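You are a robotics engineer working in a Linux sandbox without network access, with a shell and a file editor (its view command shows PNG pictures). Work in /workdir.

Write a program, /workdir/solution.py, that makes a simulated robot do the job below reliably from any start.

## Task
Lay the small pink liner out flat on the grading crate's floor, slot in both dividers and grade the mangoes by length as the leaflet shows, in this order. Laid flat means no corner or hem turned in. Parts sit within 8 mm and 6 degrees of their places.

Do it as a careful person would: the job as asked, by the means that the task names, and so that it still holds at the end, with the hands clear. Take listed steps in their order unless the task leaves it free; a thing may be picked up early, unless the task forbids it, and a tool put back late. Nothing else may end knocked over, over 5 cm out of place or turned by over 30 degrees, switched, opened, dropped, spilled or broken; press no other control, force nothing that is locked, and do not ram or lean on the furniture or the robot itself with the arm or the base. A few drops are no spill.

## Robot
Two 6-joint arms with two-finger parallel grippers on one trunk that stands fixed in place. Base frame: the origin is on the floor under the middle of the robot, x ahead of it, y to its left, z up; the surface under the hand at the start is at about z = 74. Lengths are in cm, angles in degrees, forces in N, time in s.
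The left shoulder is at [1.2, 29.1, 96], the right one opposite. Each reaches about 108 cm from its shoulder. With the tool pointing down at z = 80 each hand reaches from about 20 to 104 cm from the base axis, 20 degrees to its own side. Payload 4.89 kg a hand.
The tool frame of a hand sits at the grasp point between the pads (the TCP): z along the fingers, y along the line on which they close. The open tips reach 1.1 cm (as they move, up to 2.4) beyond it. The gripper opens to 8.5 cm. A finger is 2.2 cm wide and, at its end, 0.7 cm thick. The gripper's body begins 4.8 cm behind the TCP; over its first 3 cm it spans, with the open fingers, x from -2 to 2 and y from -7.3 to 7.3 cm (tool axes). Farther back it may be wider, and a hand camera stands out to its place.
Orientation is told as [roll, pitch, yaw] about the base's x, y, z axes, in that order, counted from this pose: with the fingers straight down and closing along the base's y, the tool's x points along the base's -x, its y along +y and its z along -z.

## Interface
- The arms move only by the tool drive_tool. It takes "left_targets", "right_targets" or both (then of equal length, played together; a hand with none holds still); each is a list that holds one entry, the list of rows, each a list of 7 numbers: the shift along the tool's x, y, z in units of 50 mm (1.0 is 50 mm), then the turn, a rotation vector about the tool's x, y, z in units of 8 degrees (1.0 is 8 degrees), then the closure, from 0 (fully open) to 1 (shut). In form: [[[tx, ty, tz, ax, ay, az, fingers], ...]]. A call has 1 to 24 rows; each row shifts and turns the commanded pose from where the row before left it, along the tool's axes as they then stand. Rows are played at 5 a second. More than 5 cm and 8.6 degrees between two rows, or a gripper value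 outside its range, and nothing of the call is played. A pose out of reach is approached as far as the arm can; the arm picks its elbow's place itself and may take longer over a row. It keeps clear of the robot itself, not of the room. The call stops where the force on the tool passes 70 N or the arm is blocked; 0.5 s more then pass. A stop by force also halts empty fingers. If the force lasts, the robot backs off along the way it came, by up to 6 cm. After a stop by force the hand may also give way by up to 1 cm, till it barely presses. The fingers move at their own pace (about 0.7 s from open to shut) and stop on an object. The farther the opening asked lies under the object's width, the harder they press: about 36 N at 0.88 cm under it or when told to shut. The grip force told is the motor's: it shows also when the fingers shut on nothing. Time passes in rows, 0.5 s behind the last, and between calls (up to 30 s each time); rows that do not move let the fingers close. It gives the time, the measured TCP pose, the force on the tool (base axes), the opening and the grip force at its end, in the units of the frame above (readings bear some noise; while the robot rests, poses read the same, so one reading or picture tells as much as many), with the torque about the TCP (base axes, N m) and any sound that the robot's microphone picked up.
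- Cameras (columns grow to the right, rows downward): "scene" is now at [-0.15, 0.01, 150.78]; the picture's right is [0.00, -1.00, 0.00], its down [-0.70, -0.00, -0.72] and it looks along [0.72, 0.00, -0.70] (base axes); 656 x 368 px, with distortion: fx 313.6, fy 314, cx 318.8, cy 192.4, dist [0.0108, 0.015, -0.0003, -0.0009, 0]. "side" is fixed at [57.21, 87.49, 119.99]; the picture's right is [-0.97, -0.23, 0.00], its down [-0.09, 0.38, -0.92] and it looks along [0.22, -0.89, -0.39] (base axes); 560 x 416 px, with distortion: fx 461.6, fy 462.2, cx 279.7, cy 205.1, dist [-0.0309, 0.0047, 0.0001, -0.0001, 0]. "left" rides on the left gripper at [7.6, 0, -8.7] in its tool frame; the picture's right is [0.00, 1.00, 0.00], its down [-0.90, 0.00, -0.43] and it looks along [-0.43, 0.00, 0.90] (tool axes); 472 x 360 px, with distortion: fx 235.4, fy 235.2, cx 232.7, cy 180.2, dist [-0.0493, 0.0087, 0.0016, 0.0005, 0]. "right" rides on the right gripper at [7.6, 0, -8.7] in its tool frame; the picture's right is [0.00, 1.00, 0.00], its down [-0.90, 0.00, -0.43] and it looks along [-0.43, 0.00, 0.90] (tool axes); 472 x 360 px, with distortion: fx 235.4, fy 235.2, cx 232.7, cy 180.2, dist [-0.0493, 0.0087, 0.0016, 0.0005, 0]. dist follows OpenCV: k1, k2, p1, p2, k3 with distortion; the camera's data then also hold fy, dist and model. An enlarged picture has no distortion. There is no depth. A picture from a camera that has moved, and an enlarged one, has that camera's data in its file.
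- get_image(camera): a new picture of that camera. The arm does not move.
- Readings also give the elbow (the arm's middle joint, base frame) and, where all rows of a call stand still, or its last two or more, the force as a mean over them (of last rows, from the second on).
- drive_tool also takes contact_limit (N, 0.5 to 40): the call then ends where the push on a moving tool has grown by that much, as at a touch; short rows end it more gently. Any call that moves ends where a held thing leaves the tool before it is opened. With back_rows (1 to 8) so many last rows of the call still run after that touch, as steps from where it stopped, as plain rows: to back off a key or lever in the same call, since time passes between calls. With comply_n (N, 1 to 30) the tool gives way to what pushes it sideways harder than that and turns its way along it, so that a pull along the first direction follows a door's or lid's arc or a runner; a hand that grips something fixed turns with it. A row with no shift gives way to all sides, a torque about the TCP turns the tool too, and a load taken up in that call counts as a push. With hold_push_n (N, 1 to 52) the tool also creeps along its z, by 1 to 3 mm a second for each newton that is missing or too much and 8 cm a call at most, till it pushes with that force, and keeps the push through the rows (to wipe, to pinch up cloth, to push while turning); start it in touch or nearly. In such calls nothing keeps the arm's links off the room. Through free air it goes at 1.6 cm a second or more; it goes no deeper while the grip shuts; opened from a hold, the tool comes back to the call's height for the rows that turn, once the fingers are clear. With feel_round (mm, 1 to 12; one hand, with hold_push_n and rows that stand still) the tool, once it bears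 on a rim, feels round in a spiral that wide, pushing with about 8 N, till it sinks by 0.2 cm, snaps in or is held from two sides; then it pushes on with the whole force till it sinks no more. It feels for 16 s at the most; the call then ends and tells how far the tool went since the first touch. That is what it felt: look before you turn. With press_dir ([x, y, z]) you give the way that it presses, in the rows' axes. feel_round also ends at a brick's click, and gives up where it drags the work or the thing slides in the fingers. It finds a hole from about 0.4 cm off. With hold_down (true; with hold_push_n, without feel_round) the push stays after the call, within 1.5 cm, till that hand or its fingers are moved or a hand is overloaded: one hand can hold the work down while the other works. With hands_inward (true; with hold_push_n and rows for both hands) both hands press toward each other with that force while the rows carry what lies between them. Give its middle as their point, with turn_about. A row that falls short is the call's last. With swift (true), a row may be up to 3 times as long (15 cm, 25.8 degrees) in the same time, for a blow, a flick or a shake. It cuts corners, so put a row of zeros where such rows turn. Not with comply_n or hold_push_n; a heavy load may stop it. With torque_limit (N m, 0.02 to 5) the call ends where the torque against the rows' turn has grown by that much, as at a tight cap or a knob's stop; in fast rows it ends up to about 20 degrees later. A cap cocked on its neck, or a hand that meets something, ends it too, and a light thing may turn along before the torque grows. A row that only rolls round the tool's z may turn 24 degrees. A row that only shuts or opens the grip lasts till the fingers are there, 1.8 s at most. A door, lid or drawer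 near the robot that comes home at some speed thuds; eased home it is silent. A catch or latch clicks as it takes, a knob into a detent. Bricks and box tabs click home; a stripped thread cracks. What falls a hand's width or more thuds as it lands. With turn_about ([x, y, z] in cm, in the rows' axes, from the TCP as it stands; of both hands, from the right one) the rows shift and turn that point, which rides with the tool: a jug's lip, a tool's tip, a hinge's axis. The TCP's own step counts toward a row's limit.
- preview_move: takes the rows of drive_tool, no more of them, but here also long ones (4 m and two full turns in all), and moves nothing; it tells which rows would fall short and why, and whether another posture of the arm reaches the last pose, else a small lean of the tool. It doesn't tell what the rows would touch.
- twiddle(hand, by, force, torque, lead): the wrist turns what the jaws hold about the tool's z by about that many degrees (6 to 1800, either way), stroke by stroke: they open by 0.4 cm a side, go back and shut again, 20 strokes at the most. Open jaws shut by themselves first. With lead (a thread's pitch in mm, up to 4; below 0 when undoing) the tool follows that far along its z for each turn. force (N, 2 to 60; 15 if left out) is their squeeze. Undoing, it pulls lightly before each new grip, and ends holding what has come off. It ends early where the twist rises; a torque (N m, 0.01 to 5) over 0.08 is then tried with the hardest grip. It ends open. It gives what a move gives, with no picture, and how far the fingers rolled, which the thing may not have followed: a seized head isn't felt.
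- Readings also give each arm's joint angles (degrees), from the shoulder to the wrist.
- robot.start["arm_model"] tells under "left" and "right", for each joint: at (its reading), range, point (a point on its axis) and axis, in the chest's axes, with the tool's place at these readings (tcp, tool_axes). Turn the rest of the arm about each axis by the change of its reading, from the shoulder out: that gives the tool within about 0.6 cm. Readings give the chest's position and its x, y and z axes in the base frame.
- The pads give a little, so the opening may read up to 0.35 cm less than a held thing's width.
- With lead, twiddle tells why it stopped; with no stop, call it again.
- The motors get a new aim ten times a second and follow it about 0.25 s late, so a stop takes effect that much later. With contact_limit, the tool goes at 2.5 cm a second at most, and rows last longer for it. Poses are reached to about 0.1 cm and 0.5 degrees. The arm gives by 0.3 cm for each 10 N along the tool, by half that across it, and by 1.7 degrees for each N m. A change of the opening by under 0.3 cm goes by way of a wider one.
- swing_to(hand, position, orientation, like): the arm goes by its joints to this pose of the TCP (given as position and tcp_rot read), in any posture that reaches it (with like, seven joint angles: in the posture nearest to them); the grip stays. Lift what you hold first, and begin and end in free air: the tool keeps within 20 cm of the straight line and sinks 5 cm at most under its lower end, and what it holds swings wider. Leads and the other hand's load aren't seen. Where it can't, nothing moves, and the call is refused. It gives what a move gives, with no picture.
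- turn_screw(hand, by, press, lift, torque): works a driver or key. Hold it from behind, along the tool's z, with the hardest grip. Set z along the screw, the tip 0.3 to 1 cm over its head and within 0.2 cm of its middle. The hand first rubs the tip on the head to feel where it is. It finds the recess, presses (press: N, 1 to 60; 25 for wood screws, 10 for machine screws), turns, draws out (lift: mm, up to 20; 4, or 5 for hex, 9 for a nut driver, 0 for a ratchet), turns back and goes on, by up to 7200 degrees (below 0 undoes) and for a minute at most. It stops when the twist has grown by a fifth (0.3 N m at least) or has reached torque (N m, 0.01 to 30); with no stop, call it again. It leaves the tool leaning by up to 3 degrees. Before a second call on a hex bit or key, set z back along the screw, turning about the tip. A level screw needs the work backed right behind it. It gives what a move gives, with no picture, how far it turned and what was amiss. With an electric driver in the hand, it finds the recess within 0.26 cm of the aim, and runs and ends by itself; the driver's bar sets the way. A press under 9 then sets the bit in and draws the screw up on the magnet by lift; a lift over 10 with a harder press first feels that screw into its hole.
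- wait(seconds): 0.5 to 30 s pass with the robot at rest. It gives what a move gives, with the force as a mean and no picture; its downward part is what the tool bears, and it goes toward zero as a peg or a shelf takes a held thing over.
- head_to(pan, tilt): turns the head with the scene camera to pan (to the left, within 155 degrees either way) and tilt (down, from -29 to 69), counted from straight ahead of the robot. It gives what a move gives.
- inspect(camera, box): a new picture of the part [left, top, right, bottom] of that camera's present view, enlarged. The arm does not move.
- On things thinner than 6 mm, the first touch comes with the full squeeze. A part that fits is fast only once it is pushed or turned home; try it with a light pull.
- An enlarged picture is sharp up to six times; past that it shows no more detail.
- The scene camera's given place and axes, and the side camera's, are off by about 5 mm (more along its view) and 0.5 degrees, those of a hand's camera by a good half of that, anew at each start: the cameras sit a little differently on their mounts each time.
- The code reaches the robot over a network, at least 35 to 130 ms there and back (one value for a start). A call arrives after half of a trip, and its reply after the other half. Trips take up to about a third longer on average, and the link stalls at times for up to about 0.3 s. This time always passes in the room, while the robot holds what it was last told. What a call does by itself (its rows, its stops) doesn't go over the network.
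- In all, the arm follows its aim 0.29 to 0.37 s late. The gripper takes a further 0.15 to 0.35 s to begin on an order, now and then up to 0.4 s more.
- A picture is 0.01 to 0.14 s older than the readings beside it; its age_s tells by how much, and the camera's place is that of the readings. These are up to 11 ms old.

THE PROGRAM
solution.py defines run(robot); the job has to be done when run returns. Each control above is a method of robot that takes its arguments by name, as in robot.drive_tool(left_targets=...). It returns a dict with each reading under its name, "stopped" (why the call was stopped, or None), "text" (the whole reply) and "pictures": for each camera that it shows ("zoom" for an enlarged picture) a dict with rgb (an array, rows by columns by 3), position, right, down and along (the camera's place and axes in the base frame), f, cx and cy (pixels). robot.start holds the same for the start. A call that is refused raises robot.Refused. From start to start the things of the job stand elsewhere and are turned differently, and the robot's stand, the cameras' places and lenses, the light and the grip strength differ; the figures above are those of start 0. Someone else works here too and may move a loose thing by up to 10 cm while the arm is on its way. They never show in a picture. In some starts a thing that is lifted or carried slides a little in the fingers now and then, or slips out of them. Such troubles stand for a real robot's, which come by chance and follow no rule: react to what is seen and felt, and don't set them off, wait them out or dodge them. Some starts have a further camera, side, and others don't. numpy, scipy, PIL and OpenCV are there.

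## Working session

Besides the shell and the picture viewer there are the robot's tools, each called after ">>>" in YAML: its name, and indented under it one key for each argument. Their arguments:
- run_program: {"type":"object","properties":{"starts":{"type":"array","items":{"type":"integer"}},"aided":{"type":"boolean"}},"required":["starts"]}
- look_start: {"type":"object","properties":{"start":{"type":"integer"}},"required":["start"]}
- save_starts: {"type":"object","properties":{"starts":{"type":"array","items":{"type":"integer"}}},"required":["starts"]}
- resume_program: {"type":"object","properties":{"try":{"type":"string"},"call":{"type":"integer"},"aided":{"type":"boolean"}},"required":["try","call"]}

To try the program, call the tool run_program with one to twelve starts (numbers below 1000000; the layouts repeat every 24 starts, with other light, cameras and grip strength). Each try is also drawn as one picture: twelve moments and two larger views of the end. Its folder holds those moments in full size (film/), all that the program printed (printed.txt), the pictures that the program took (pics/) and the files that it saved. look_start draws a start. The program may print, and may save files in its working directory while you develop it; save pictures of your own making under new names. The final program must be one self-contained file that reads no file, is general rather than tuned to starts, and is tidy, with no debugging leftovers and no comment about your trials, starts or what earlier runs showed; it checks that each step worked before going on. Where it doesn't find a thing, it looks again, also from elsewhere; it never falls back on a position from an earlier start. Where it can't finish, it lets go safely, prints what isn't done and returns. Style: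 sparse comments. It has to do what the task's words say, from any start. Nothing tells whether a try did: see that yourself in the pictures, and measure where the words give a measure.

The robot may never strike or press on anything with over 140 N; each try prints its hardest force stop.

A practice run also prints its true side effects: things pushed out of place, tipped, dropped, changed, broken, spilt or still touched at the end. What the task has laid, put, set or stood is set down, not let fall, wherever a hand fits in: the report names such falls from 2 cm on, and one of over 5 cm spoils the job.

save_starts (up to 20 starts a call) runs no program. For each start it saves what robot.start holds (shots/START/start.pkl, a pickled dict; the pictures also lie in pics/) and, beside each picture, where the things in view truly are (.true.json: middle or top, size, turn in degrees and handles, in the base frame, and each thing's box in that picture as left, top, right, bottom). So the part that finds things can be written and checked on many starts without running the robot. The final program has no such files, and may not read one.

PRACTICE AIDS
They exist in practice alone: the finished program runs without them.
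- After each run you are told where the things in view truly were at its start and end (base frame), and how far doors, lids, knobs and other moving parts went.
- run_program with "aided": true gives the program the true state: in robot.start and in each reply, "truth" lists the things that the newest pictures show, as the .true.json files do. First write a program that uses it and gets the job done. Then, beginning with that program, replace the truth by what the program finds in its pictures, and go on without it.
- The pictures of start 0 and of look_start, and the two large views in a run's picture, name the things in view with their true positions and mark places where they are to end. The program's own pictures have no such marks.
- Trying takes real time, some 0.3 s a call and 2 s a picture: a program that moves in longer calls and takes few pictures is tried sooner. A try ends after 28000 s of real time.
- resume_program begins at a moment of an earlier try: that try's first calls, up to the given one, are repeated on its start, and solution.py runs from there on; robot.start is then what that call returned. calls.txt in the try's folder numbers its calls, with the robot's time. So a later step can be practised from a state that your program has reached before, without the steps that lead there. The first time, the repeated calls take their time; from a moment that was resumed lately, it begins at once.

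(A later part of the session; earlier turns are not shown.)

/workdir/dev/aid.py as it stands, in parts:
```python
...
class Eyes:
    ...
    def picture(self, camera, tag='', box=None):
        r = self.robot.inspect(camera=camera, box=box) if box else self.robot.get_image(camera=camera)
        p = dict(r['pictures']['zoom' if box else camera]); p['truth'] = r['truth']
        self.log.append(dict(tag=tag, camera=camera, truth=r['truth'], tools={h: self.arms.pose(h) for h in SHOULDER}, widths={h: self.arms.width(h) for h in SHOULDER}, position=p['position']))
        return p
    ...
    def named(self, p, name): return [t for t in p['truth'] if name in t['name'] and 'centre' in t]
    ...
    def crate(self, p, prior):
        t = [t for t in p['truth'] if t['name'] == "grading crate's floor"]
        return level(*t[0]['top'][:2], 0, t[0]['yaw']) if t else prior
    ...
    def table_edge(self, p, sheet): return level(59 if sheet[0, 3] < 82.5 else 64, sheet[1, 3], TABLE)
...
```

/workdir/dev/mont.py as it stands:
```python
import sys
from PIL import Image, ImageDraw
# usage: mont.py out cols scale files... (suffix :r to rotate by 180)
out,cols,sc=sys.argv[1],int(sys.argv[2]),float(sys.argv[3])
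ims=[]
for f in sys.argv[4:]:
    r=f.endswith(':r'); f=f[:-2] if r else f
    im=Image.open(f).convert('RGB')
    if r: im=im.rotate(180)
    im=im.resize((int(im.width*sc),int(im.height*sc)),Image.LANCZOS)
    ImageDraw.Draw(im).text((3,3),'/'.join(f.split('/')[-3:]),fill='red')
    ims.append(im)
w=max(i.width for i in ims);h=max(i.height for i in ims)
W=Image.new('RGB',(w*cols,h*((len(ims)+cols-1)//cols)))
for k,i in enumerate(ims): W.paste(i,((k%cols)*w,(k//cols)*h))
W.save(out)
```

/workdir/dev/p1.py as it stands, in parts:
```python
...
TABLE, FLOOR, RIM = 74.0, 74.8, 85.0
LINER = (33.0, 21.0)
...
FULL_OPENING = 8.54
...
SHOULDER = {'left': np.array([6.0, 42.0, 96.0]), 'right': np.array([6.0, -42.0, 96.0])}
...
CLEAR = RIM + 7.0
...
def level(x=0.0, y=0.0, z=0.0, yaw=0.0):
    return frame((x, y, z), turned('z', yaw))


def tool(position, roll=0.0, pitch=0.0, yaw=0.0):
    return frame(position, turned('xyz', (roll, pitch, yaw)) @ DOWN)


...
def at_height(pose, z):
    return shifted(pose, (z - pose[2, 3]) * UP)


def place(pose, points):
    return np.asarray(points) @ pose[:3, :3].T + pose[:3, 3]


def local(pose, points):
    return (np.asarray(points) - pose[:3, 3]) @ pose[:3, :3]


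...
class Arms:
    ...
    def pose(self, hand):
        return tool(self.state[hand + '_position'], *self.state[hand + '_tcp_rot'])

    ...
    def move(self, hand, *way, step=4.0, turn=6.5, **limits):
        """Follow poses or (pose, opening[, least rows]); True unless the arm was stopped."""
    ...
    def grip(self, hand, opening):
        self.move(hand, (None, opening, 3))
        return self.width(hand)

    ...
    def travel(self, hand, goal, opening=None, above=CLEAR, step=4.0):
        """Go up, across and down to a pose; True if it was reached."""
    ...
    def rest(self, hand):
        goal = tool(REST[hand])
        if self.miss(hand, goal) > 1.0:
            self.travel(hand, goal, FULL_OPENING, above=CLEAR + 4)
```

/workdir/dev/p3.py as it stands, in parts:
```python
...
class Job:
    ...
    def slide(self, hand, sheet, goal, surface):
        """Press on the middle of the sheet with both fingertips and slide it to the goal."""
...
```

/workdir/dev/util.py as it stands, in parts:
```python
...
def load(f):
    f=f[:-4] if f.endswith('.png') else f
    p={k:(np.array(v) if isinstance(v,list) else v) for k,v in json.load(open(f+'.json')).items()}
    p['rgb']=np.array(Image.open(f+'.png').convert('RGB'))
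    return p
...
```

>>> run_program:
  starts: [0]
  aided: true

```text
start 0: the program ran to its end; ended at 656 s after 294 calls; force stops 0; side effects: none; picture: runs/018_start0/film.png
truly, at the start (base frame, cm): small pink liner middle [80.0, 40.5, 74.1], its own corners [[63.9, 29.5, 74.0], [96.8, 30.7, 74.0], [96.1, 51.5, 74.0], [63.1, 50.4, 74.0]], 100% lying open; grading crate's floor top [79.0, -3.0, 74.8], turned -90.0 degrees; crate divider middle [88.2, 25.7, 79.1], turned -6.0 degrees; crate divider middle [87.8, 22.1, 79.1], turned -6.0 degrees; long netted mango middle [69.4, -30.0, 76.5], turned 7.0 degrees; long netted mango middle [96.4, -39.7, 76.5], turned 174.0 degrees; long netted mango middle [80.7, -50.7, 76.5], turned -21.0 degrees; medium netted mango middle [84.3, -30.4, 76.3], turned -176.0 degrees; medium netted mango middle [68.1, -39.0, 76.3], turned -3.0 degrees; medium netted mango middle [98.2, -51.1, 76.3], turned 7.0 degrees; short netted mango middle [105.5, -20.4, 76.1], turned 14.0 degrees; short netted mango middle [80.2, -39.7, 76.1], turned 180.0 degrees; short netted mango middle [65.8, -50.4, 76.1], turned 164.0 degrees; grading crate middle [79.0, -3.0, 79.5], turned -90.0 degrees
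truly, at the end (base frame, cm): small pink liner middle [80.0, -2.0, 75.2], its own corners [[67.0, 9.5, 74.8], [77.3, -19.8, 75.1], [84.9, -17.3, 75.3], [75.9, 13.8, 76.4]], 69% lying open; grading crate's floor top [79.0, -2.9, 74.8], turned -90.0 degrees; crate divider middle [79.0, -10.8, 79.6], turned 0.0 degrees; crate divider middle [79.0, 1.0, 80.2], turned 0.0 degrees; long netted mango middle [79.2, 8.2, 77.3], turned -89.0 degrees; long netted mango middle [71.8, 8.0, 77.3], turned -86.0 degrees; long netted mango middle [86.8, 8.0, 77.3], turned -90.0 degrees; medium netted mango middle [71.3, -5.1, 77.1], turned -88.0 degrees; medium netted mango middle [86.9, -4.8, 77.2], turned -91.0 degrees; medium netted mango middle [79.0, -5.0, 77.3], turned -91.0 degrees; short netted mango middle [79.1, -15.7, 76.9], turned -90.0 degrees; short netted mango middle [86.8, -15.7, 77.0], turned -89.0 degrees; short netted mango middle [71.6, -15.9, 76.9], turned -90.0 degrees
 25.7 79.1] -6.000000000000001
divider grip 0.39
divider left 0.45552167895723156 [-0.3, -0.2, 1.6]
divider [ 79.  -10.8  79.6] 0.0
divider [87.8 22.1 79.1] -6.000000000000001
divider grip 0.41
divider left 0.439772668545926 [1.0, -0.1, 1.1]
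divider [79.2  1.  79.7] 0.0
long [ 96.4 -39.7] -0.43 right [ -6.  20. 180.] -> [-10.8  -7.5  77.4]
 take 0.05 5.39 12.6 [-0.8, 0.1, -0.1]
 put 0.31 5.39 [-0.5, 0.7, 2.0]
 now [-10.9  -7.4  77.3] -1.0 6 crate [79.  -2.9]
long [ 80.7 -50.7] -0.47 right [ 0. 24. -0.] -> [-10.8   7.7  77.4]
 take 0.05 5.36 12.9 [0.1, 0.3, 3.1]
 put 0.37 5.36 [-0.3, 0.6, 0.9]
 now [-10.9   7.8  77.3] 0.0 6 crate [79.  -2.9]
long [ 69.4 -30. ] -0.55 right [ 0.  0. -0.] -> [-10.8   0.1  77.4]
 take 0.04 5.29 10.3 [-0.7, 1.0, 0.5]
 put 0.35 5.29 [-0.9, 0.2, 0.9]
 now [-10.8   0.   77.3] 1.0 6 crate [79.  -2.9]
medium [ 84.3 -30.4] -0.41 right [  0.  20. 180.] -> [ 2.  -7.5 77.1]
 take 0.13 4.96 13.6 [0.2, 0.0, 2.2]
 put 0.36 4.96 [-0.8, -0.8, 0.9]
 now [ 2.3 -8.1 77.1] 1.0 16 crate [79.  -2.9]
medium [70.9 -5.2] -0.61 right [  0.  24. 180.] -> [ 2.  -7.5 77.1]
 take 0.08 4.71 5.1 [-0.4, 0.3, 1.5]
 put 0.27 4.71 [-0.4, -0.6, 1.0]
 now [ 2.  -7.7 77.1] 1.0 16 crate [79.  -2.9]
medium [ 68.1 -39. ] -0.41 right [ 0. 20. -0.] -> [ 2.   7.7 77.1]
 take 0.11 4.94 13.5 [0.9, 0.6, 1.6]
 put 0.42 4.94 [-0.2, -0.1, 1.8]
 now [ 2.1  8.1 77.2] -5.0 13 crate [79.  -2.9]
medium [87.1 -5. ] -0.56 right [  0. -24. 180.] -> [ 2.   7.7 77.1]
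 take 0.05 4.73 6.5 [0.0, 0.7, 1.8]
 put 0.45 4.73 [0.5, -0.4, 0.3]
 now [ 2.   7.8 77.2] -1.0 18 crate [79.  -2.9]
medium [ 98.2 -51.1] -0.42 right [-6. -8. -0.] -> [ 2.   0.1 77.1]
 take 0.12 4.99 13.7 [0.6, -0.5, 2.8]
 put 0.35 4.99 [0.1, 0.3, -1.1]
 now [ 2.1 -0.  77.3] -1.0 2 crate [79.  -2.9]
short [ 65.8 -50.4] -0.39 right [  0.  16. 180.] -> [12.9 -7.5 76.9]
 take 0.05 4.41 12.6 [-0.4, 0.8, 1.3]
 put 0.35 4.41 [0.1, 0.3, 0.7]
 now [13.  -7.4 76.9] 0.0 16 crate [79.  -2.9]
short [ 80.2 -39.7] -0.46 right [  0. -16. 180.] -> [12.9  7.7 76.9]
 take 0.11 4.42 13.3 [-0.2, 1.1, 2.8]
 put 0.5 4.42 [0.7, -1.2, 0.4]
 now [12.8  7.8 77. ] 1.0 17 crate [79.  -2.9]
short [105.5 -20.4] -0.67 right [-30.   4.   0.] -> [47.8  1.7 76.1]
 take 0.11 4.54 17.0 [0.1, 0.6, 0.2]
 put 0.44 4.56 [0.5, 0.2, 1.5]
 now [47.6  1.7 76.1] 103.0 16 crate [79.  -2.9]
short [ 80.7 -50.5] -0.28 right [ 0.  0. -0.] -> [12.9  0.1 76.9]
 take 0.08 4.46 16.5 [0.1, 0.0, 2.5]
 put 0.36 4.46 [-0.3, -0.8, 0.9]
 now [12.8  0.1 76.9] 0.0 13 crate [79.  -2.9]
```

View /workdir/runs/018_start0/film.png

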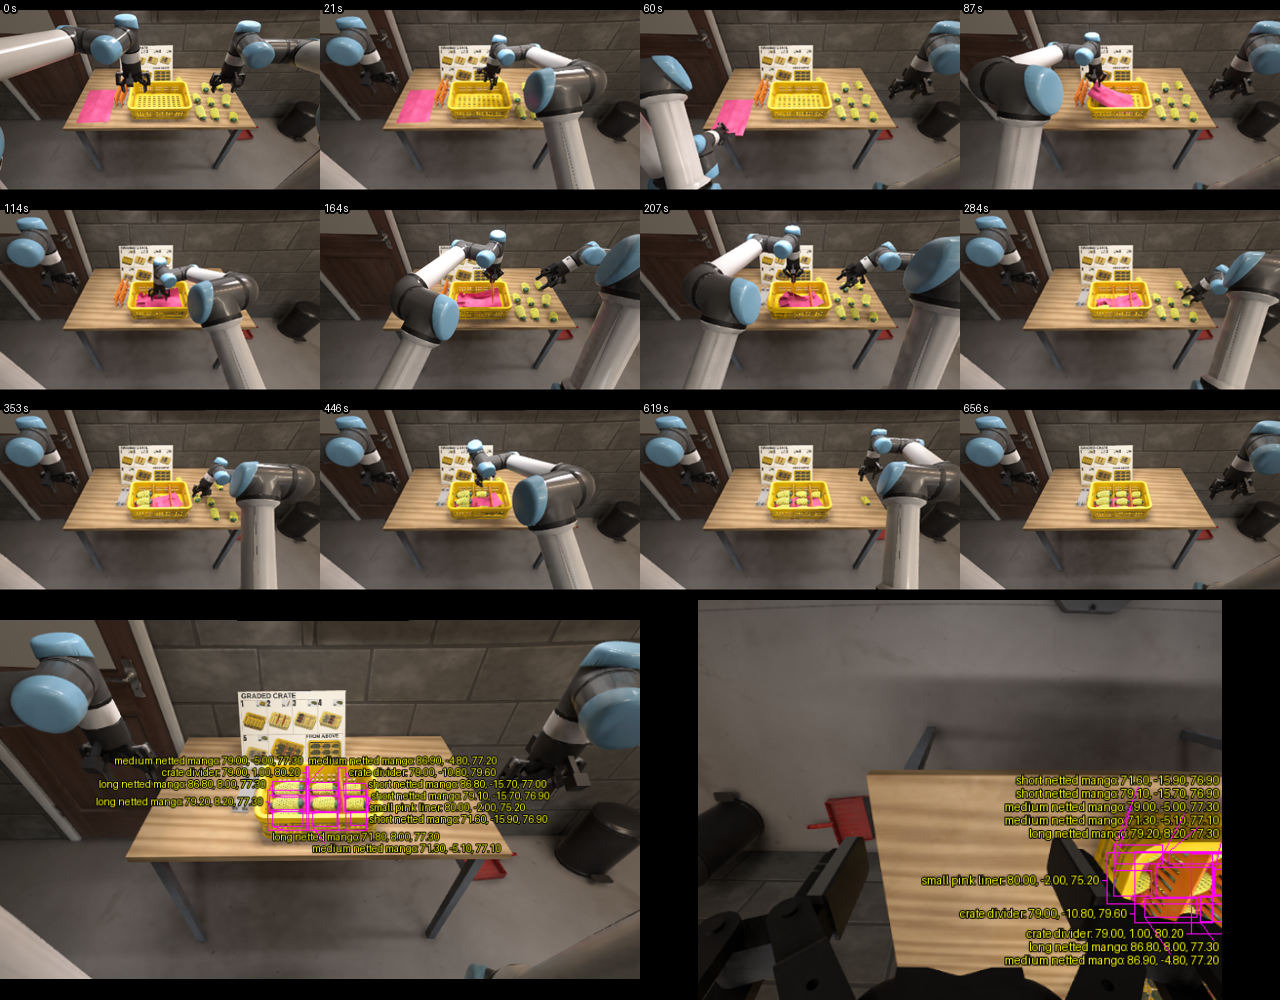

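```bash
cd /workdir; head -20 runs/018_start0/printed.txt; python3 -c "
import pickle,glob
L=pickle.load(open('runs/018_start0/log.pkl','rb'))
F=sorted(f for f in glob.glob('runs/018_start0/pics/*.png') if '/000_' not in f)
print(len(L),len(F))
print([(l['tag'],f.split('/')[-1][:-4]) for l,f in zip(L,F)][:40])
"
```

```text
liner [[63.9, 29.5, 74.0], [96.8, 30.7, 74.0], [96.1, 51.5, 74.0], [63.1, 50.4, 74.0]] 74.6 1.0
liner [[63.9, 29.5, 74.0], [96.8, 30.7, 74.0], [96.1, 51.5, 74.0], [63.1, 50.4, 74.0]] 74.6 1.0
liner [[52.9, 30.0, 73.7], [85.9, 30.0, 74.0], [85.9, 50.9, 74.0], [52.9, 50.9, 73.8]] 74.6 1.0
liner [[69.3, 19.2, 85.3], [67.1, -11.3, 74.8], [88.0, -12.0, 74.9], [88.3, 18.0, 86.6]] 88.7 0.9
liner [[70.6, 11.5, 75.4], [69.0, -18.9, 79.7], [83.6, -17.6, 84.4], [85.7, 7.6, 80.7]] 84.4 0.66
liner [[71.6, 12.3, 75.4], [71.4, -17.9, 79.8], [85.8, -16.1, 84.5], [85.7, 9.4, 81.2]] 84.5 0.65
divider [88.2 25.7 79.1] -6.000000000000001
divider grip 0.39
divider left 0.45552167895723156 [-0.3, -0.2, 1.6]
divider [ 79.  -10.8  79.6] 0.0
divider [87.8 22.1 79.1] -6.000000000000001
divider grip 0.41
divider left 0.439772668545926 [1.0, -0.1, 1.1]
divider [79.2  1.  79.7] 0.0
long [ 96.4 -39.7] -0.43 right [ -6.  20. 180.] -> [-10.8  -7.5  77.4]
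 take 0.05 5.39 12.6 [-0.8, 0.1, -0.1]
 put 0.31 5.39 [-0.5, 0.7, 2.0]
 now [-10.9  -7.4  77.3] -1.0 6 crate [79.  -2.9]
long [ 80.7 -50.7] -0.47 right [ 0. 24. -0.] -> [-10.8   7.7  77.4]
 take 0.05 5.36 12.9 [0.1, 0.3, 3.1]
78 78
[('scene', '004_scene'), ('zoom', '005_zoom'), ('cal', '007_left'), ('cal', '010_left'), ('cal', '014_right'), ('cal', '017_right'), ('cal', '019_right'), ('liner', '023_left'), ('slid', '031_left'), ('scooped', '038_left'), ('hang', '044_left'), ('crate', '054_right'), ('crate', '061_right'), ('crate', '069_right'), ('holder', '078_left'), ('crate', '082_right'), ('divnear', '085_left'), ('divheld', '093_left'), ('divside', '095_right'), ('divscene', '096_scene'), ('divin', '102_left'), ('crate', '107_right'), ('divnear', '110_left'), ('divheld', '117_left'), ('divside', '120_right'), ('divscene', '121_scene'), ('divin', '126_left'), ('crate', '130_right'), ('survey', '132_right'), ('survey', '134_right'), ('survey', '136_right'), ('mango', '139_right'), ('near', '141_right'), ('held', '147_right'), ('bay', '155_right'), ('mango', '157_right'), ('near', '159_right'), ('held', '166_right'), ('bay', '173_right'), ('mango', '175_right')]
```

```bash
cd /workdir; sed -n 28,56p runs/018_start0/calls.txt | cut -c1-220; python3 -c "
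import pickle,glob,numpy as np
np.set_printoptions(precision=2,suppress=True)
L=pickle.load(open('runs/018_start0/log.pkl','rb'))
for l in L:
    if l['tag'] in('scooped','hang'):
        print(l['tag'],[t for t in l['truth'] if 'liner' in t['name']],l['tools']['left'],l['widths'])
"; python3 dev/mont.py dev/m.png 3 1 runs/018_start0/pics/038_left.png:r runs/018_start0/pics/044_left.png:r runs/018_start0/pics/054_right.png:r
```

```text
28 60.0 s drive_tool
29 60.2 s get_image
30 65.4 s drive_tool
31 71.0 s drive_tool
32 72.4 s drive_tool
33 72.5 s get_image
34 78.2 s drive_tool
35 80.8 s drive_tool
36 82.6 s drive_tool
37 86.6 s drive_tool
38 90.0 s drive_tool
39 93.8 s drive_tool
40 93.9 s get_image
41 96.5 s drive_tool
42 98.5 s drive_tool
43 101.5 s drive_tool
44 102.9 s drive_tool
45 105.7 s drive_tool
46 105.8 s get_image
47 108.3 s drive_tool
48 110.2 s drive_tool
49 112.6 s drive_tool
50 114.0 s drive_tool
51 116.8 s drive_tool
52 117.0 s get_image
53 119.4 s drive_tool
54 121.3 s drive_tool
55 123.8 s drive_tool
56 125.2 s drive_tool
scooped [{'name': 'small pink liner', 'centre': [68.6, 40.8, 74.5], 'corners': [[52.2, 50.7, 76.6], [52.2, 30.4, 75.8], [85.2, 30.5, 74.0], [84.9, 51.5, 74.0]], 'top_z': 77.8, 'own_corners': [[52.2, 30.4, 75.8], [85.2, 30.5, 74.0], [84.9, 51.5, 74.0], [52.2, 50.7, 76.6]], 'lies_open': 1.0}] [[-0.01 -0.68  0.74 54.68]
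 [-1.    0.   -0.01 40.55]
 [ 0.   -0.74 -0.68 76.55]
 [ 0.    0.    0.    1.  ]] {'left': 0.16, 'right': 8.52}
hang [{'name': 'small pink liner', 'centre': [79.8, -1.7, 106.2], 'corners': [[68.9, 9.9, 117.3], [71.5, -8.2, 89.9], [90.2, -15.1, 96.5], [82.4, 8.2, 119.4]], 'top_z': 122.8, 'own_corners': [[68.9, 9.9, 117.3], [71.5, -8.2, 89.9], [90.2, -15.1, 96.5], [86.4, 4.4, 122.8]], 'lies_open': 0.54}] [[ -1.    -0.     0.    79.11]
 [ -0.01   0.62  -0.79   7.94]
 [  0.    -0.79  -0.62 116.85]
 [  0.     0.     0.     1.  ]] {'left': 0.16, 'right': 8.52}
```

View /workdir/dev/m.png

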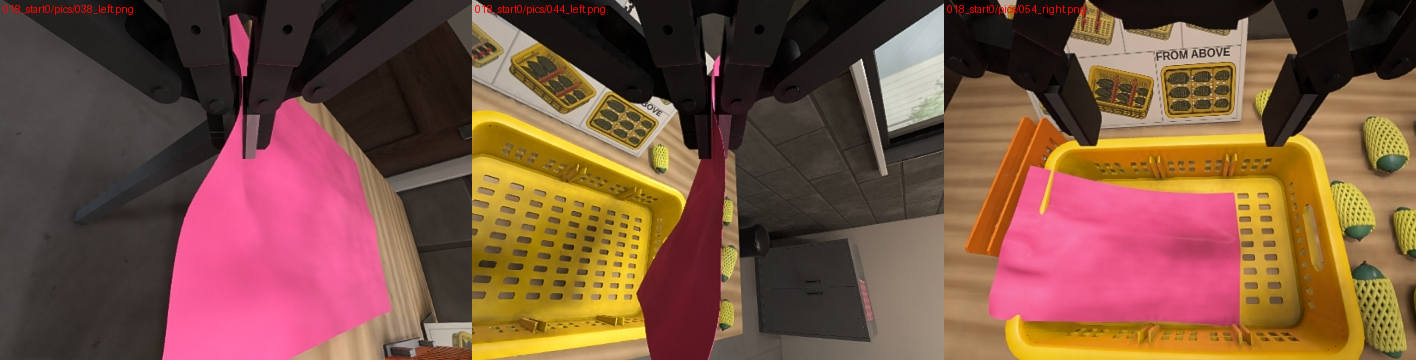

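```bash
cd /workdir; cat > dev/e1.py <<'E'

def run(robot):
    job = Job(robot); arms = job.arms; eyes = job.eyes
    np.set_printoptions(precision=1, suppress=True, linewidth=200)
    for hand in SHOULDER: arms.rest(hand)
    eyes.scene = eyes.picture('scene'); job.crate = eyes.crate(eyes.scene, None)
    lane = at_height(job.crate, 0)
    if lane[:2, 0] @ (1, -1) < 0: lane = lane @ level(yaw=180)
    def say(tag, cam='right'):
        p = eyes.picture(cam, tag); t = eyes.named(p, 'liner')
        if not t: print(tag, 'unseen'); return
        t = t[0]; K = local(lane, t['own_corners']) - (0, 0, FLOOR)
        print('%-6s' % tag, 'tcp', local(lane, arms.pose('left')[:3, 3]) - (0, 0, FLOOR), 'near', K[0], K[3], 'far', K[1], K[2], 'mid', local(lane, t['centre']) - (0, 0, FLOOR), t['lies_open'])
        return t
    t = eyes.named(eyes.scene, 'liner')[0]; K = np.array(t['own_corners']); d = K[1] + K[2] - K[0] - K[3]
    sheet = level(*K.mean(0)[:2], TABLE, np.degrees(np.arctan2(d[1], d[0])))
    edge = eyes.table_edge(None, sheet)
    job.slide('left', sheet, edge @ level(LINER[0] / 2 - 6.0), TABLE)
    hem = at_height(edge @ level(-6.05), 0)
    def jaws(x, z, tilt=47): return hem @ tool((x, 0, z), -tilt, 0, 90)
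    arms.travel('left', jaws(2, TABLE + 14, 20), 7.0)
    arms.move('left', jaws(0.2, TABLE + 6), jaws(0.2, TABLE + 1))
    arms.move('left', jaws(4, TABLE + 1), step=1.0)
    arms.move('left', *[(jaws(4 - 2.3 * k, TABLE + 1 + 1.6 * k), 7 * (1 - k)) for k in np.linspace(0.1, 1, 10)], (None, 0, 3))
    arms.move('left', jaws(4, TABLE + 12), jaws(10, TABLE + 24, 50), jaws(14, TABLE + 43, 52), step=2.0)
    def over(x, z, tilt, y=0.0): return lane @ tool((x, y, z), -tilt, 0, 90)
    arms.move('left', (over(-11, TABLE + 43, 52), None), (None, None, 4), step=2.0, turn=4)
    spy = tool(place(lane, (22, 0, 0)) + (-14, -8, 108), 0, -38, 55) if abs(lane[1,0]) > .7 else tool(place(lane, (0, -26, 106)), 0, -30, 80)
    arms.travel('right', spy)
    say('hang'); robot.wait(seconds=1); t = say('hang')
    K = np.array(t['own_corners']); tip = (K[1] + K[2]) / 2
    x, y, z = local(lane, tip) - local(lane, arms.pose('left')[:3, 3])
    first = np.array([16.0 - x, FLOOR + 1 - z, 52, -y])
    last = np.array([-13.3, FLOOR + 12.8, 47, 0])
    way = [over(*(first + (last - first) * (1 - (1 - k) ** 1.4, k, k, 1))) for k in (0.25, 0.5, 0.75, 1)]
    arms.move('left', over(*(first + (-1, 10, 0, 0))), step=1.2); say('pre')
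    arms.move('left', over(*first), step=1.2); say('first')
    for w in way:
        arms.move('left', w, step=1.2); say('way')
    arms.grip('left', 1.5); say('open')
    arms.move('left', over(-14.3, FLOOR + 13.6, 5), step=1.0, turn=4); say('pivot')
    arms.move('left', over(-14.3, CLEAR + 1, 0), step=1.0, turn=4); say('lift')
E
sed -e '/^def run(robot)/,$d' dev/p3.py > /tmp/p3n.py; cat dev/p1.py dev/aid.py /tmp/p3n.py dev/e1.py > solution.py; python3 -c "import solution"
```

```text
(no output)
```

>>> run_program:
  starts: [0,4,16]
  aided: true

```text
start 0: the program ran to its end; ended at 69 s after 36 calls; force stops 0; side effects: grade liner is still touched; picture: runs/019_start0/film.png
truly, at the start (base frame, cm): small pink liner middle [80.0, 40.5, 74.1], its own corners [[63.9, 29.5, 74.0], [96.8, 30.7, 74.0], [96.1, 51.5, 74.0], [63.1, 50.4, 74.0]], 100% lying open; grading crate's floor top [79.0, -3.0, 74.8], turned -90.0 degrees; crate divider middle [88.2, 25.7, 79.1], turned -6.0 degrees; crate divider middle [87.8, 22.1, 79.1], turned -6.0 degrees; long netted mango middle [69.4, -30.0, 76.5], turned 7.0 degrees; long netted mango middle [96.4, -39.7, 76.5], turned 174.0 degrees; long netted mango middle [80.7, -50.7, 76.5], turned -21.0 degrees; medium netted mango middle [84.3, -30.4, 76.3], turned -176.0 degrees; medium netted mango middle [68.1, -39.0, 76.3], turned -3.0 degrees; medium netted mango middle [98.2, -51.1, 76.3], turned 7.0 degrees; short netted mango middle [105.5, -20.4, 76.1], turned 14.0 degrees; short netted mango middle [80.2, -39.7, 76.1], turned 180.0 degrees; short netted mango middle [65.8, -50.4, 76.1], turned 164.0 degrees; grading crate middle [79.0, -3.0, 79.5], turned -90.0 degrees
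truly, at the end (base frame, cm): small pink liner middle [77.3, 1.6, 82.3], its own corners [[71.6, 16.6, 89.8], [67.1, -11.7, 74.8], [87.6, -11.0, 75.1], [77.7, 16.7, 87.1]], 63% lying open; grading crate's floor top [79.0, -3.0, 74.8], turned -90.0 degrees; crate divider middle [88.2, 25.7, 79.1], turned -6.0 degrees; crate divider middle [87.8, 22.1, 79.1], turned -6.0 degrees; long netted mango middle [69.4, -30.0, 76.5], turned 7.0 degrees; long netted mango middle [96.4, -39.7, 76.5], turned 174.0 degrees; long netted mango middle [80.7, -50.7, 76.5], turned -21.0 degrees; medium netted mango middle [84.3, -30.4, 76.3], turned -176.0 degrees; medium netted mango middle [68.1, -39.0, 76.3], turned -3.0 degrees; medium netted mango middle [98.2, -51.1, 76.3], turned 7.0 degrees; short netted mango middle [105.5, -20.4, 76.1], turned 14.0 degrees; short netted mango middle [80.2, -39.7, 76.1], turned 180.0 degrees; short netted mango middle [65.8, -50.4, 76.1], turned 164.0 degrees; grading crate middle [79.0, -3.0, 79.5], turned -90.0 degrees; divider holder middle [88.0, 23.9, 75.1], turned -6.0 degrees; grading leaflet middle [112.8, 6.5, 87.3], turned -89.0 degrees
hang   tcp [-11.    0.1  42.1] near [-13.2 -10.   43.1] [-10.6  10.1  45.1] far [-6.1 -6.4 11.1] [ 0.3 12.8 14.6] mid [-6.   1.3 28.9] 0.28
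hang   tcp [-11.    0.1  42.1] near [-13.2 -10.   43.1] [-10.6  10.1  45.1] far [-6.1 -6.4 11.1] [ 0.3 12.8 14.6] mid [-6.   1.3 28.9] 0.28
pre    tcp [ 6.9 -3.  40.3] near [  4.8 -13.1  41.3] [ 7.4  7.  43.2] far [11.6 -9.6  9.3] [18.   9.7 12.7] mid [11.8 -1.9 27. ] 0.28
first  tcp [ 7.8 -3.1 30.2] near [  6.3 -13.4  31.5] [ 8.4  6.9 33.2] far [ 13.7 -10.5   0. ] [17.8  9.7  2.5] mid [12.5 -1.9 17. ] 0.26
way    tcp [ 0.9  0.  25.7] near [ -0.8 -10.3  26.2] [-1.4 10.3 26.5] far [ 17.1 -10.1   0. ] [17.1 10.9  0. ] mid [ 9.1  0.3 14. ] 0.57
way    tcp [-5.2 -0.  21.7] near [ -8.  -10.   21.2] [-8.9  9.8 20.8] far [17.1 -9.8  0. ] [16.5 11.1  0. ] mid [ 4.6  0.3 10.8] 0.74
way    tcp [-10.3  -0.   17.2] near [-13.3  -9.8  16. ] [-14.2   9.4  14.8] far [ 15.3 -10.2   0. ] [15.1 10.8  0. ] mid [1.2 0.1 8.2] 0.86
way    tcp [-13.3   0.   12.8] near [-15.8  -9.8  11.5] [-18.2   4.2   6.1] far [14.9 -9.8  0. ] [13.1 11.   0.4] mid [-0.9 -0.4  5.1] 0.81
open   tcp [-13.3   0.   12.8] near [-16.4  -9.7  10.3] [-17.2   9.1   9.1] far [14.5 -9.9  0. ] [14.3 11.1  0. ] mid [-0.8  0.3  5.3] 0.9
pivot  tcp [-14.3   0.   13.6] near [-18.4  -5.5   8.6] [-18.3  -2.7   7.6] far [ 11.4 -11.9   0.1] [10.5  8.4  1.5] mid [-3.1 -1.9  4.9] 0.67
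lift   tcp [-14.2   0.   18.2] near [-19.6  -7.4  15. ] [-19.7  -1.3  12.3] far [  8.7 -11.9   0. ] [8.  8.6 0.3] mid [-4.6 -1.7  7.5] 0.63

start 4: the program ran to its end; ended at 62 s after 36 calls; force stops 0; side effects: none; picture: runs/019_start4/film.png
truly, at the start (base frame, cm): small pink liner middle [85.0, 40.5, 74.1], its own corners [[68.9, 29.5, 74.0], [101.8, 30.7, 74.0], [101.1, 51.5, 74.0], [68.1, 50.4, 74.0]], 100% lying open; grading crate's floor top [84.0, -3.0, 74.8], turned -90.0 degrees; crate divider middle [80.6, 25.9, 79.1], turned -3.0 degrees; crate divider middle [80.4, 22.3, 79.1], turned -3.0 degrees; long netted mango middle [73.3, -30.2, 76.5], turned 3.0 degrees; long netted mango middle [98.8, -39.2, 76.5], turned 178.0 degrees; long netted mango middle [85.5, -50.9, 76.5], turned -17.0 degrees; medium netted mango middle [89.5, -30.9, 76.3], turned 179.0 degrees; medium netted mango middle [73.3, -38.8, 76.3], turned -4.0 degrees; medium netted mango middle [102.6, -50.8, 76.3], turned 25.0 degrees; short netted mango middle [102.9, -29.6, 76.1], turned -15.0 degrees; short netted mango middle [86.2, -41.5, 76.1], turned -180.0 degrees; short netted mango middle [72.1, -46.9, 76.1], turned -180.0 degrees; divider holder middle [80.5, 24.1, 75.1], turned -3.0 degrees; grading crate middle [84.0, -3.0, 79.5], turned -90.0 degrees
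truly, at the end (base frame, cm): small pink liner middle [84.2, -3.4, 75.0], its own corners [[72.7, 12.3, 74.8], [75.0, -20.6, 74.8], [95.9, -19.1, 74.8], [93.3, 13.8, 75.4]], 100% lying open; grading crate's floor top [84.0, -3.0, 74.8], turned -90.0 degrees; crate divider middle [80.6, 25.9, 79.1], turned -3.0 degrees; crate divider middle [80.4, 22.3, 79.1], turned -3.0 degrees; long netted mango middle [73.3, -30.2, 76.5], turned 3.0 degrees; long netted mango middle [98.8, -39.2, 76.5], turned 178.0 degrees; long netted mango middle [85.5, -50.9, 76.5], turned -17.0 degrees; medium netted mango middle [89.5, -30.9, 76.3], turned 179.0 degrees; medium netted mango middle [73.3, -38.8, 76.3], turned -4.0 degrees; medium netted mango middle [102.6, -50.8, 76.3], turned 25.0 degrees; short netted mango middle [102.9, -29.6, 76.1], turned -15.0 degrees; short netted mango middle [86.2, -41.5, 76.1], turned -180.0 degrees; short netted mango middle [72.1, -46.9, 76.1], turned -180.0 degrees; grading crate middle [84.0, -3.0, 79.5], turned -90.0 degrees; divider holder middle [80.5, 24.1, 75.1], turned -3.0 degrees; grading leaflet middle [112.8, 5.9, 87.3], turned -88.0 degrees
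hang   tcp [-10.9  -0.3  42.1] near [-10.2 -10.3  42.8] [-9.6  9.7 45.3] far [11.4 -7.6 18. ] [ 9.1 13.1 18.5] mid [ 0.   1.3 31. ] 0.67
hang   tcp [-10.9  -0.3  42.1] near [-10.2 -10.3  42.8] [-9.6  9.7 45.3] far [11.4 -7.6 18. ] [ 9.1 13.1 18.5] mid [ 0.   1.3 31. ] 0.67
pre    tcp [-6.2 -2.9 35. ] near [ -5.4 -13.   35.7] [-4.9  7.  38.2] far [ 16.2 -10.1  10.9] [13.7 10.6 11.3] mid [ 4.7 -1.3 23.9] 0.67
first  tcp [-5.  -3.  24.9] near [ -4.2 -13.   25.5] [-3.8  7.  28. ] far [ 17.4 -10.1   0.8] [15.  10.5  1.3] mid [ 5.9 -1.3 13.8] 0.67
way    tcp [-7.8  0.1 21.8] near [ -7.8 -10.   21.7] [-9.9 10.4 21.2] far [16.6 -7.5  0. ] [14.2 12.   0. ] mid [ 3.7  1.2 11.1] 0.73
way    tcp [-10.2   0.1  18.8] near [-10.7 -10.   18. ] [-13.   10.1  17. ] far [16.4 -7.7  0. ] [14.2 12.   0. ] mid [2.1 1.1 9.1] 0.78
way    tcp [-12.2  -0.2  15.8] near [-13.  -10.2  14.7] [-15.2   9.7  13.3] far [15.9 -8.9  0. ] [14.2 12.   0. ] mid [0.8 0.6 7.3] 0.87
way    tcp [-13.3   0.1  12.8] near [-14.4  -9.9  11.3] [-17.2   7.7   7.4] far [16.2 -8.8  0. ] [14.3 12.   0. ] mid [0.2 0.5 5.4] 0.87
open   tcp [-13.3   0.1  12.8] near [-15.1  -9.8  10.2] [-15.8  10.2  10.4] far [15.9 -9.   0. ] [15.1 11.9  0. ] mid [0.2 0.8 5.1] 0.93
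pivot  tcp [-14.2   0.   13.6] near [-15.3 -11.3   0. ] [-16.8   9.3   0.6] far [17.6 -9.   0. ] [16.1 11.9  0. ] mid [0.4 0.2 0.2] 1.0
lift   tcp [-14.2  -0.1  18.2] near [-15.3 -11.3   0. ] [-16.8   9.3   0.6] far [17.6 -9.   0. ] [16.1 11.9  0. ] mid [0.4 0.2 0.2] 1.0

start 16: the program ran to its end; ended at 64 s after 36 calls; force stops 0; side effects: grade liner is still touched; picture: runs/019_start16/film.png
truly, at the start (base frame, cm): small pink liner middle [80.0, 40.5, 74.1], its own corners [[63.9, 29.5, 74.0], [96.8, 30.7, 74.0], [96.1, 51.5, 74.0], [63.1, 50.4, 74.0]], 100% lying open; grading crate's floor top [80.1, -4.1, 74.8], turned -179.0 degrees; crate divider middle [76.3, 18.9, 79.1], turned 9.0 degrees; crate divider middle [76.8, 15.3, 79.1], turned 9.0 degrees; long netted mango middle [69.2, -27.8, 76.5], turned 24.0 degrees; long netted mango middle [96.2, -39.5, 76.5], turned 176.0 degrees; long netted mango middle [80.3, -47.8, 76.5], turned -3.0 degrees; medium netted mango middle [83.6, -28.6, 76.3], turned 173.0 degrees; medium netted mango middle [67.9, -38.3, 76.3], turned -3.0 degrees; medium netted mango middle [98.0, -51.4, 76.3], turned 8.0 degrees; short netted mango middle [102.2, -28.0, 76.1], turned -33.0 degrees; short netted mango middle [80.1, -38.0, 76.1], turned 178.0 degrees; short netted mango middle [65.1, -49.0, 76.1], turned 175.0 degrees; divider holder middle [76.5, 17.1, 75.1], turned 9.0 degrees; grading crate middle [80.1, -4.1, 79.5], turned -179.0 degrees
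truly, at the end (base frame, cm): small pink liner middle [75.4, -5.1, 82.4], its own corners [[60.1, -11.5, 89.5], [88.8, -15.3, 74.8], [88.4, 5.3, 74.8], [60.4, -4.2, 86.7]], 67% lying open; grading crate's floor top [80.1, -4.1, 74.8], turned -179.0 degrees; crate divider middle [76.3, 18.9, 79.1], turned 9.0 degrees; crate divider middle [76.8, 15.3, 79.1], turned 9.0 degrees; long netted mango middle [69.2, -27.8, 76.5], turned 24.0 degrees; long netted mango middle [96.2, -39.5, 76.5], turned 176.0 degrees; long netted mango middle [80.3, -47.8, 76.5], turned -3.0 degrees; medium netted mango middle [83.6, -28.6, 76.3], turned 173.0 degrees; medium netted mango middle [67.9, -38.3, 76.3], turned -3.0 degrees; medium netted mango middle [98.0, -51.4, 76.3], turned 8.0 degrees; short netted mango middle [102.2, -28.0, 76.1], turned -33.0 degrees; short netted mango middle [80.1, -38.0, 76.1], turned 178.0 degrees; short netted mango middle [65.1, -49.0, 76.1], turned 175.0 degrees; grading crate middle [80.1, -4.1, 79.5], turned -179.0 degrees; divider holder middle [76.5, 17.1, 75.1], turned 9.0 degrees
hang   tcp [-11.   -0.1  41.9] near [-12.2 -10.6  43.9] [-11.6  10.1  43.4] far [ -4.8 -12.2  12.5] [-5.2  8.6 11.5] mid [-7.2 -1.  28.2] 0.24
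hang   tcp [-11.   -0.1  41.9] near [-12.2 -10.6  43.9] [-11.6  10.1  43.4] far [ -4.8 -12.2  12.5] [-5.2  8.6 11.5] mid [-7.2 -1.  28.2] 0.24
pre    tcp [ 8.8  1.7 41. ] near [ 7.4 -8.7 42.9] [ 8.3 12.  42.5] far [ 15.9 -10.3  11.7] [15.7 10.5 10.7] mid [13.   0.9 27.4] 0.27
first  tcp [10.1  1.8 31.1] near [ 9.  -8.7 33. ] [ 9.5 12.  32.6] far [ 16.3 -10.2   1.6] [15.9 10.6  0.6] mid [13.9  1.  17.4] 0.24
way    tcp [ 2.2  0.  26.3] near [ -0.4 -10.4  26.1] [ 1.1  9.9 28. ] far [ 17. -11.   0.] [17.2 10.   0. ] mid [ 9.6 -0.4 14.3] 0.54
way    tcp [-4.6 -0.  21.9] near [ -7.3 -10.3  22.1] [-5.6 10.2 22.9] far [ 16.7 -11.3   0. ] [17.5  9.6  0. ] mid [ 5.4 -0.5 11.2] 0.73
way    tcp [-9.9  0.1 17.3] near [-13.1  -9.9  16.3] [-14.5   7.8  12.9] far [ 15.4 -11.7   0. ] [15.5  9.2  0. ] mid [ 1.6 -0.9  8. ] 0.81
way    tcp [-13.3  -0.2  12.8] near [-17.3  -8.4   8.8] [-17.4   5.9   6.9] far [ 14.  -11.6   0. ] [14.4  9.3  0. ] mid [-0.7 -1.   5.1] 0.83
open   tcp [-13.3  -0.2  12.8] near [-17.   -9.8   9.8] [-16.5   8.9   9.2] far [ 14.2 -11.7   0. ] [15.1  9.1  0. ] mid [-0.6 -0.8  5.3] 0.91
pivot  tcp [-14.4   0.1  13.6] near [-18.4  -4.    8.2] [-17.5  -1.6   7. ] far [ 11.2 -11.1   0. ] [11.3  9.6  0.7] mid [-3.1 -0.7  4.8] 0.7
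lift   tcp [-14.4   0.   18.2] near [-20.1  -7.   14.6] [-19.7   0.2  11.9] far [  8.5 -11.4   0. ] [8.5 9.3 0. ] mid [-4.7 -0.9  7.6] 0.67
```

```bash
cd /workdir; python3 - <<'E'
s=open('dev/e1.py').read()
a=s.index("    say('hang'); robot.wait")
s=s[:a]+'''    t = say('hang')
    K = np.array(t['own_corners']); tip = (K[1] + K[2]) / 2
    x, y, z = local(lane, tip) - local(lane, arms.pose('left')[:3, 3])
    first = np.array([16.0 - x, FLOOR + 0.5 - z, 52, -y])
    last = np.array([-11.7, FLOOR + 12.0, 47, 0])
    a0, a1 = [np.arctan2(p[1] - FLOOR, 16.3 - p[0]) for p in (first, last)]
    r0, r1 = [np.hypot(p[1] - FLOOR, 16.3 - p[0]) for p in (first, last)]
    way = []
    for k in np.linspace(0.2, 1, 5):
        a, r = a0 + (a1 - a0) * k, r0 + (r1 - r0) * min(1, 2 * k) - 0.5 * np.sin(np.pi * k)
        way.append(over(16.3 - r * np.cos(a), FLOOR + r * np.sin(a), 52 - 5 * k, -y * (1 - k)))
    arms.move('left', over(*(first + (-1, 8, 0, 0))), over(*first), *way, step=1.2); say('down')
    arms.grip('left', 2.5)
    arms.move('left', (over(-11.7, FLOOR + 12.6, 30), 6.0, 4), (over(-12.2, FLOOR + 13, 0), FULL_OPENING), (None, None, 2), step=1.0, turn=4); say('pivot')
    arms.move('left', over(-12.2, CLEAR + 1, 0), step=1.0, turn=4); say('lift')
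'''
s=s.replace("TABLE + 43","TABLE + 45")
open('dev/e1.py','w').write(s)
E
cat dev/p1.py dev/aid.py /tmp/p3n.py dev/e1.py > solution.py; python3 -c "import solution"
```

```text
(no output)
```

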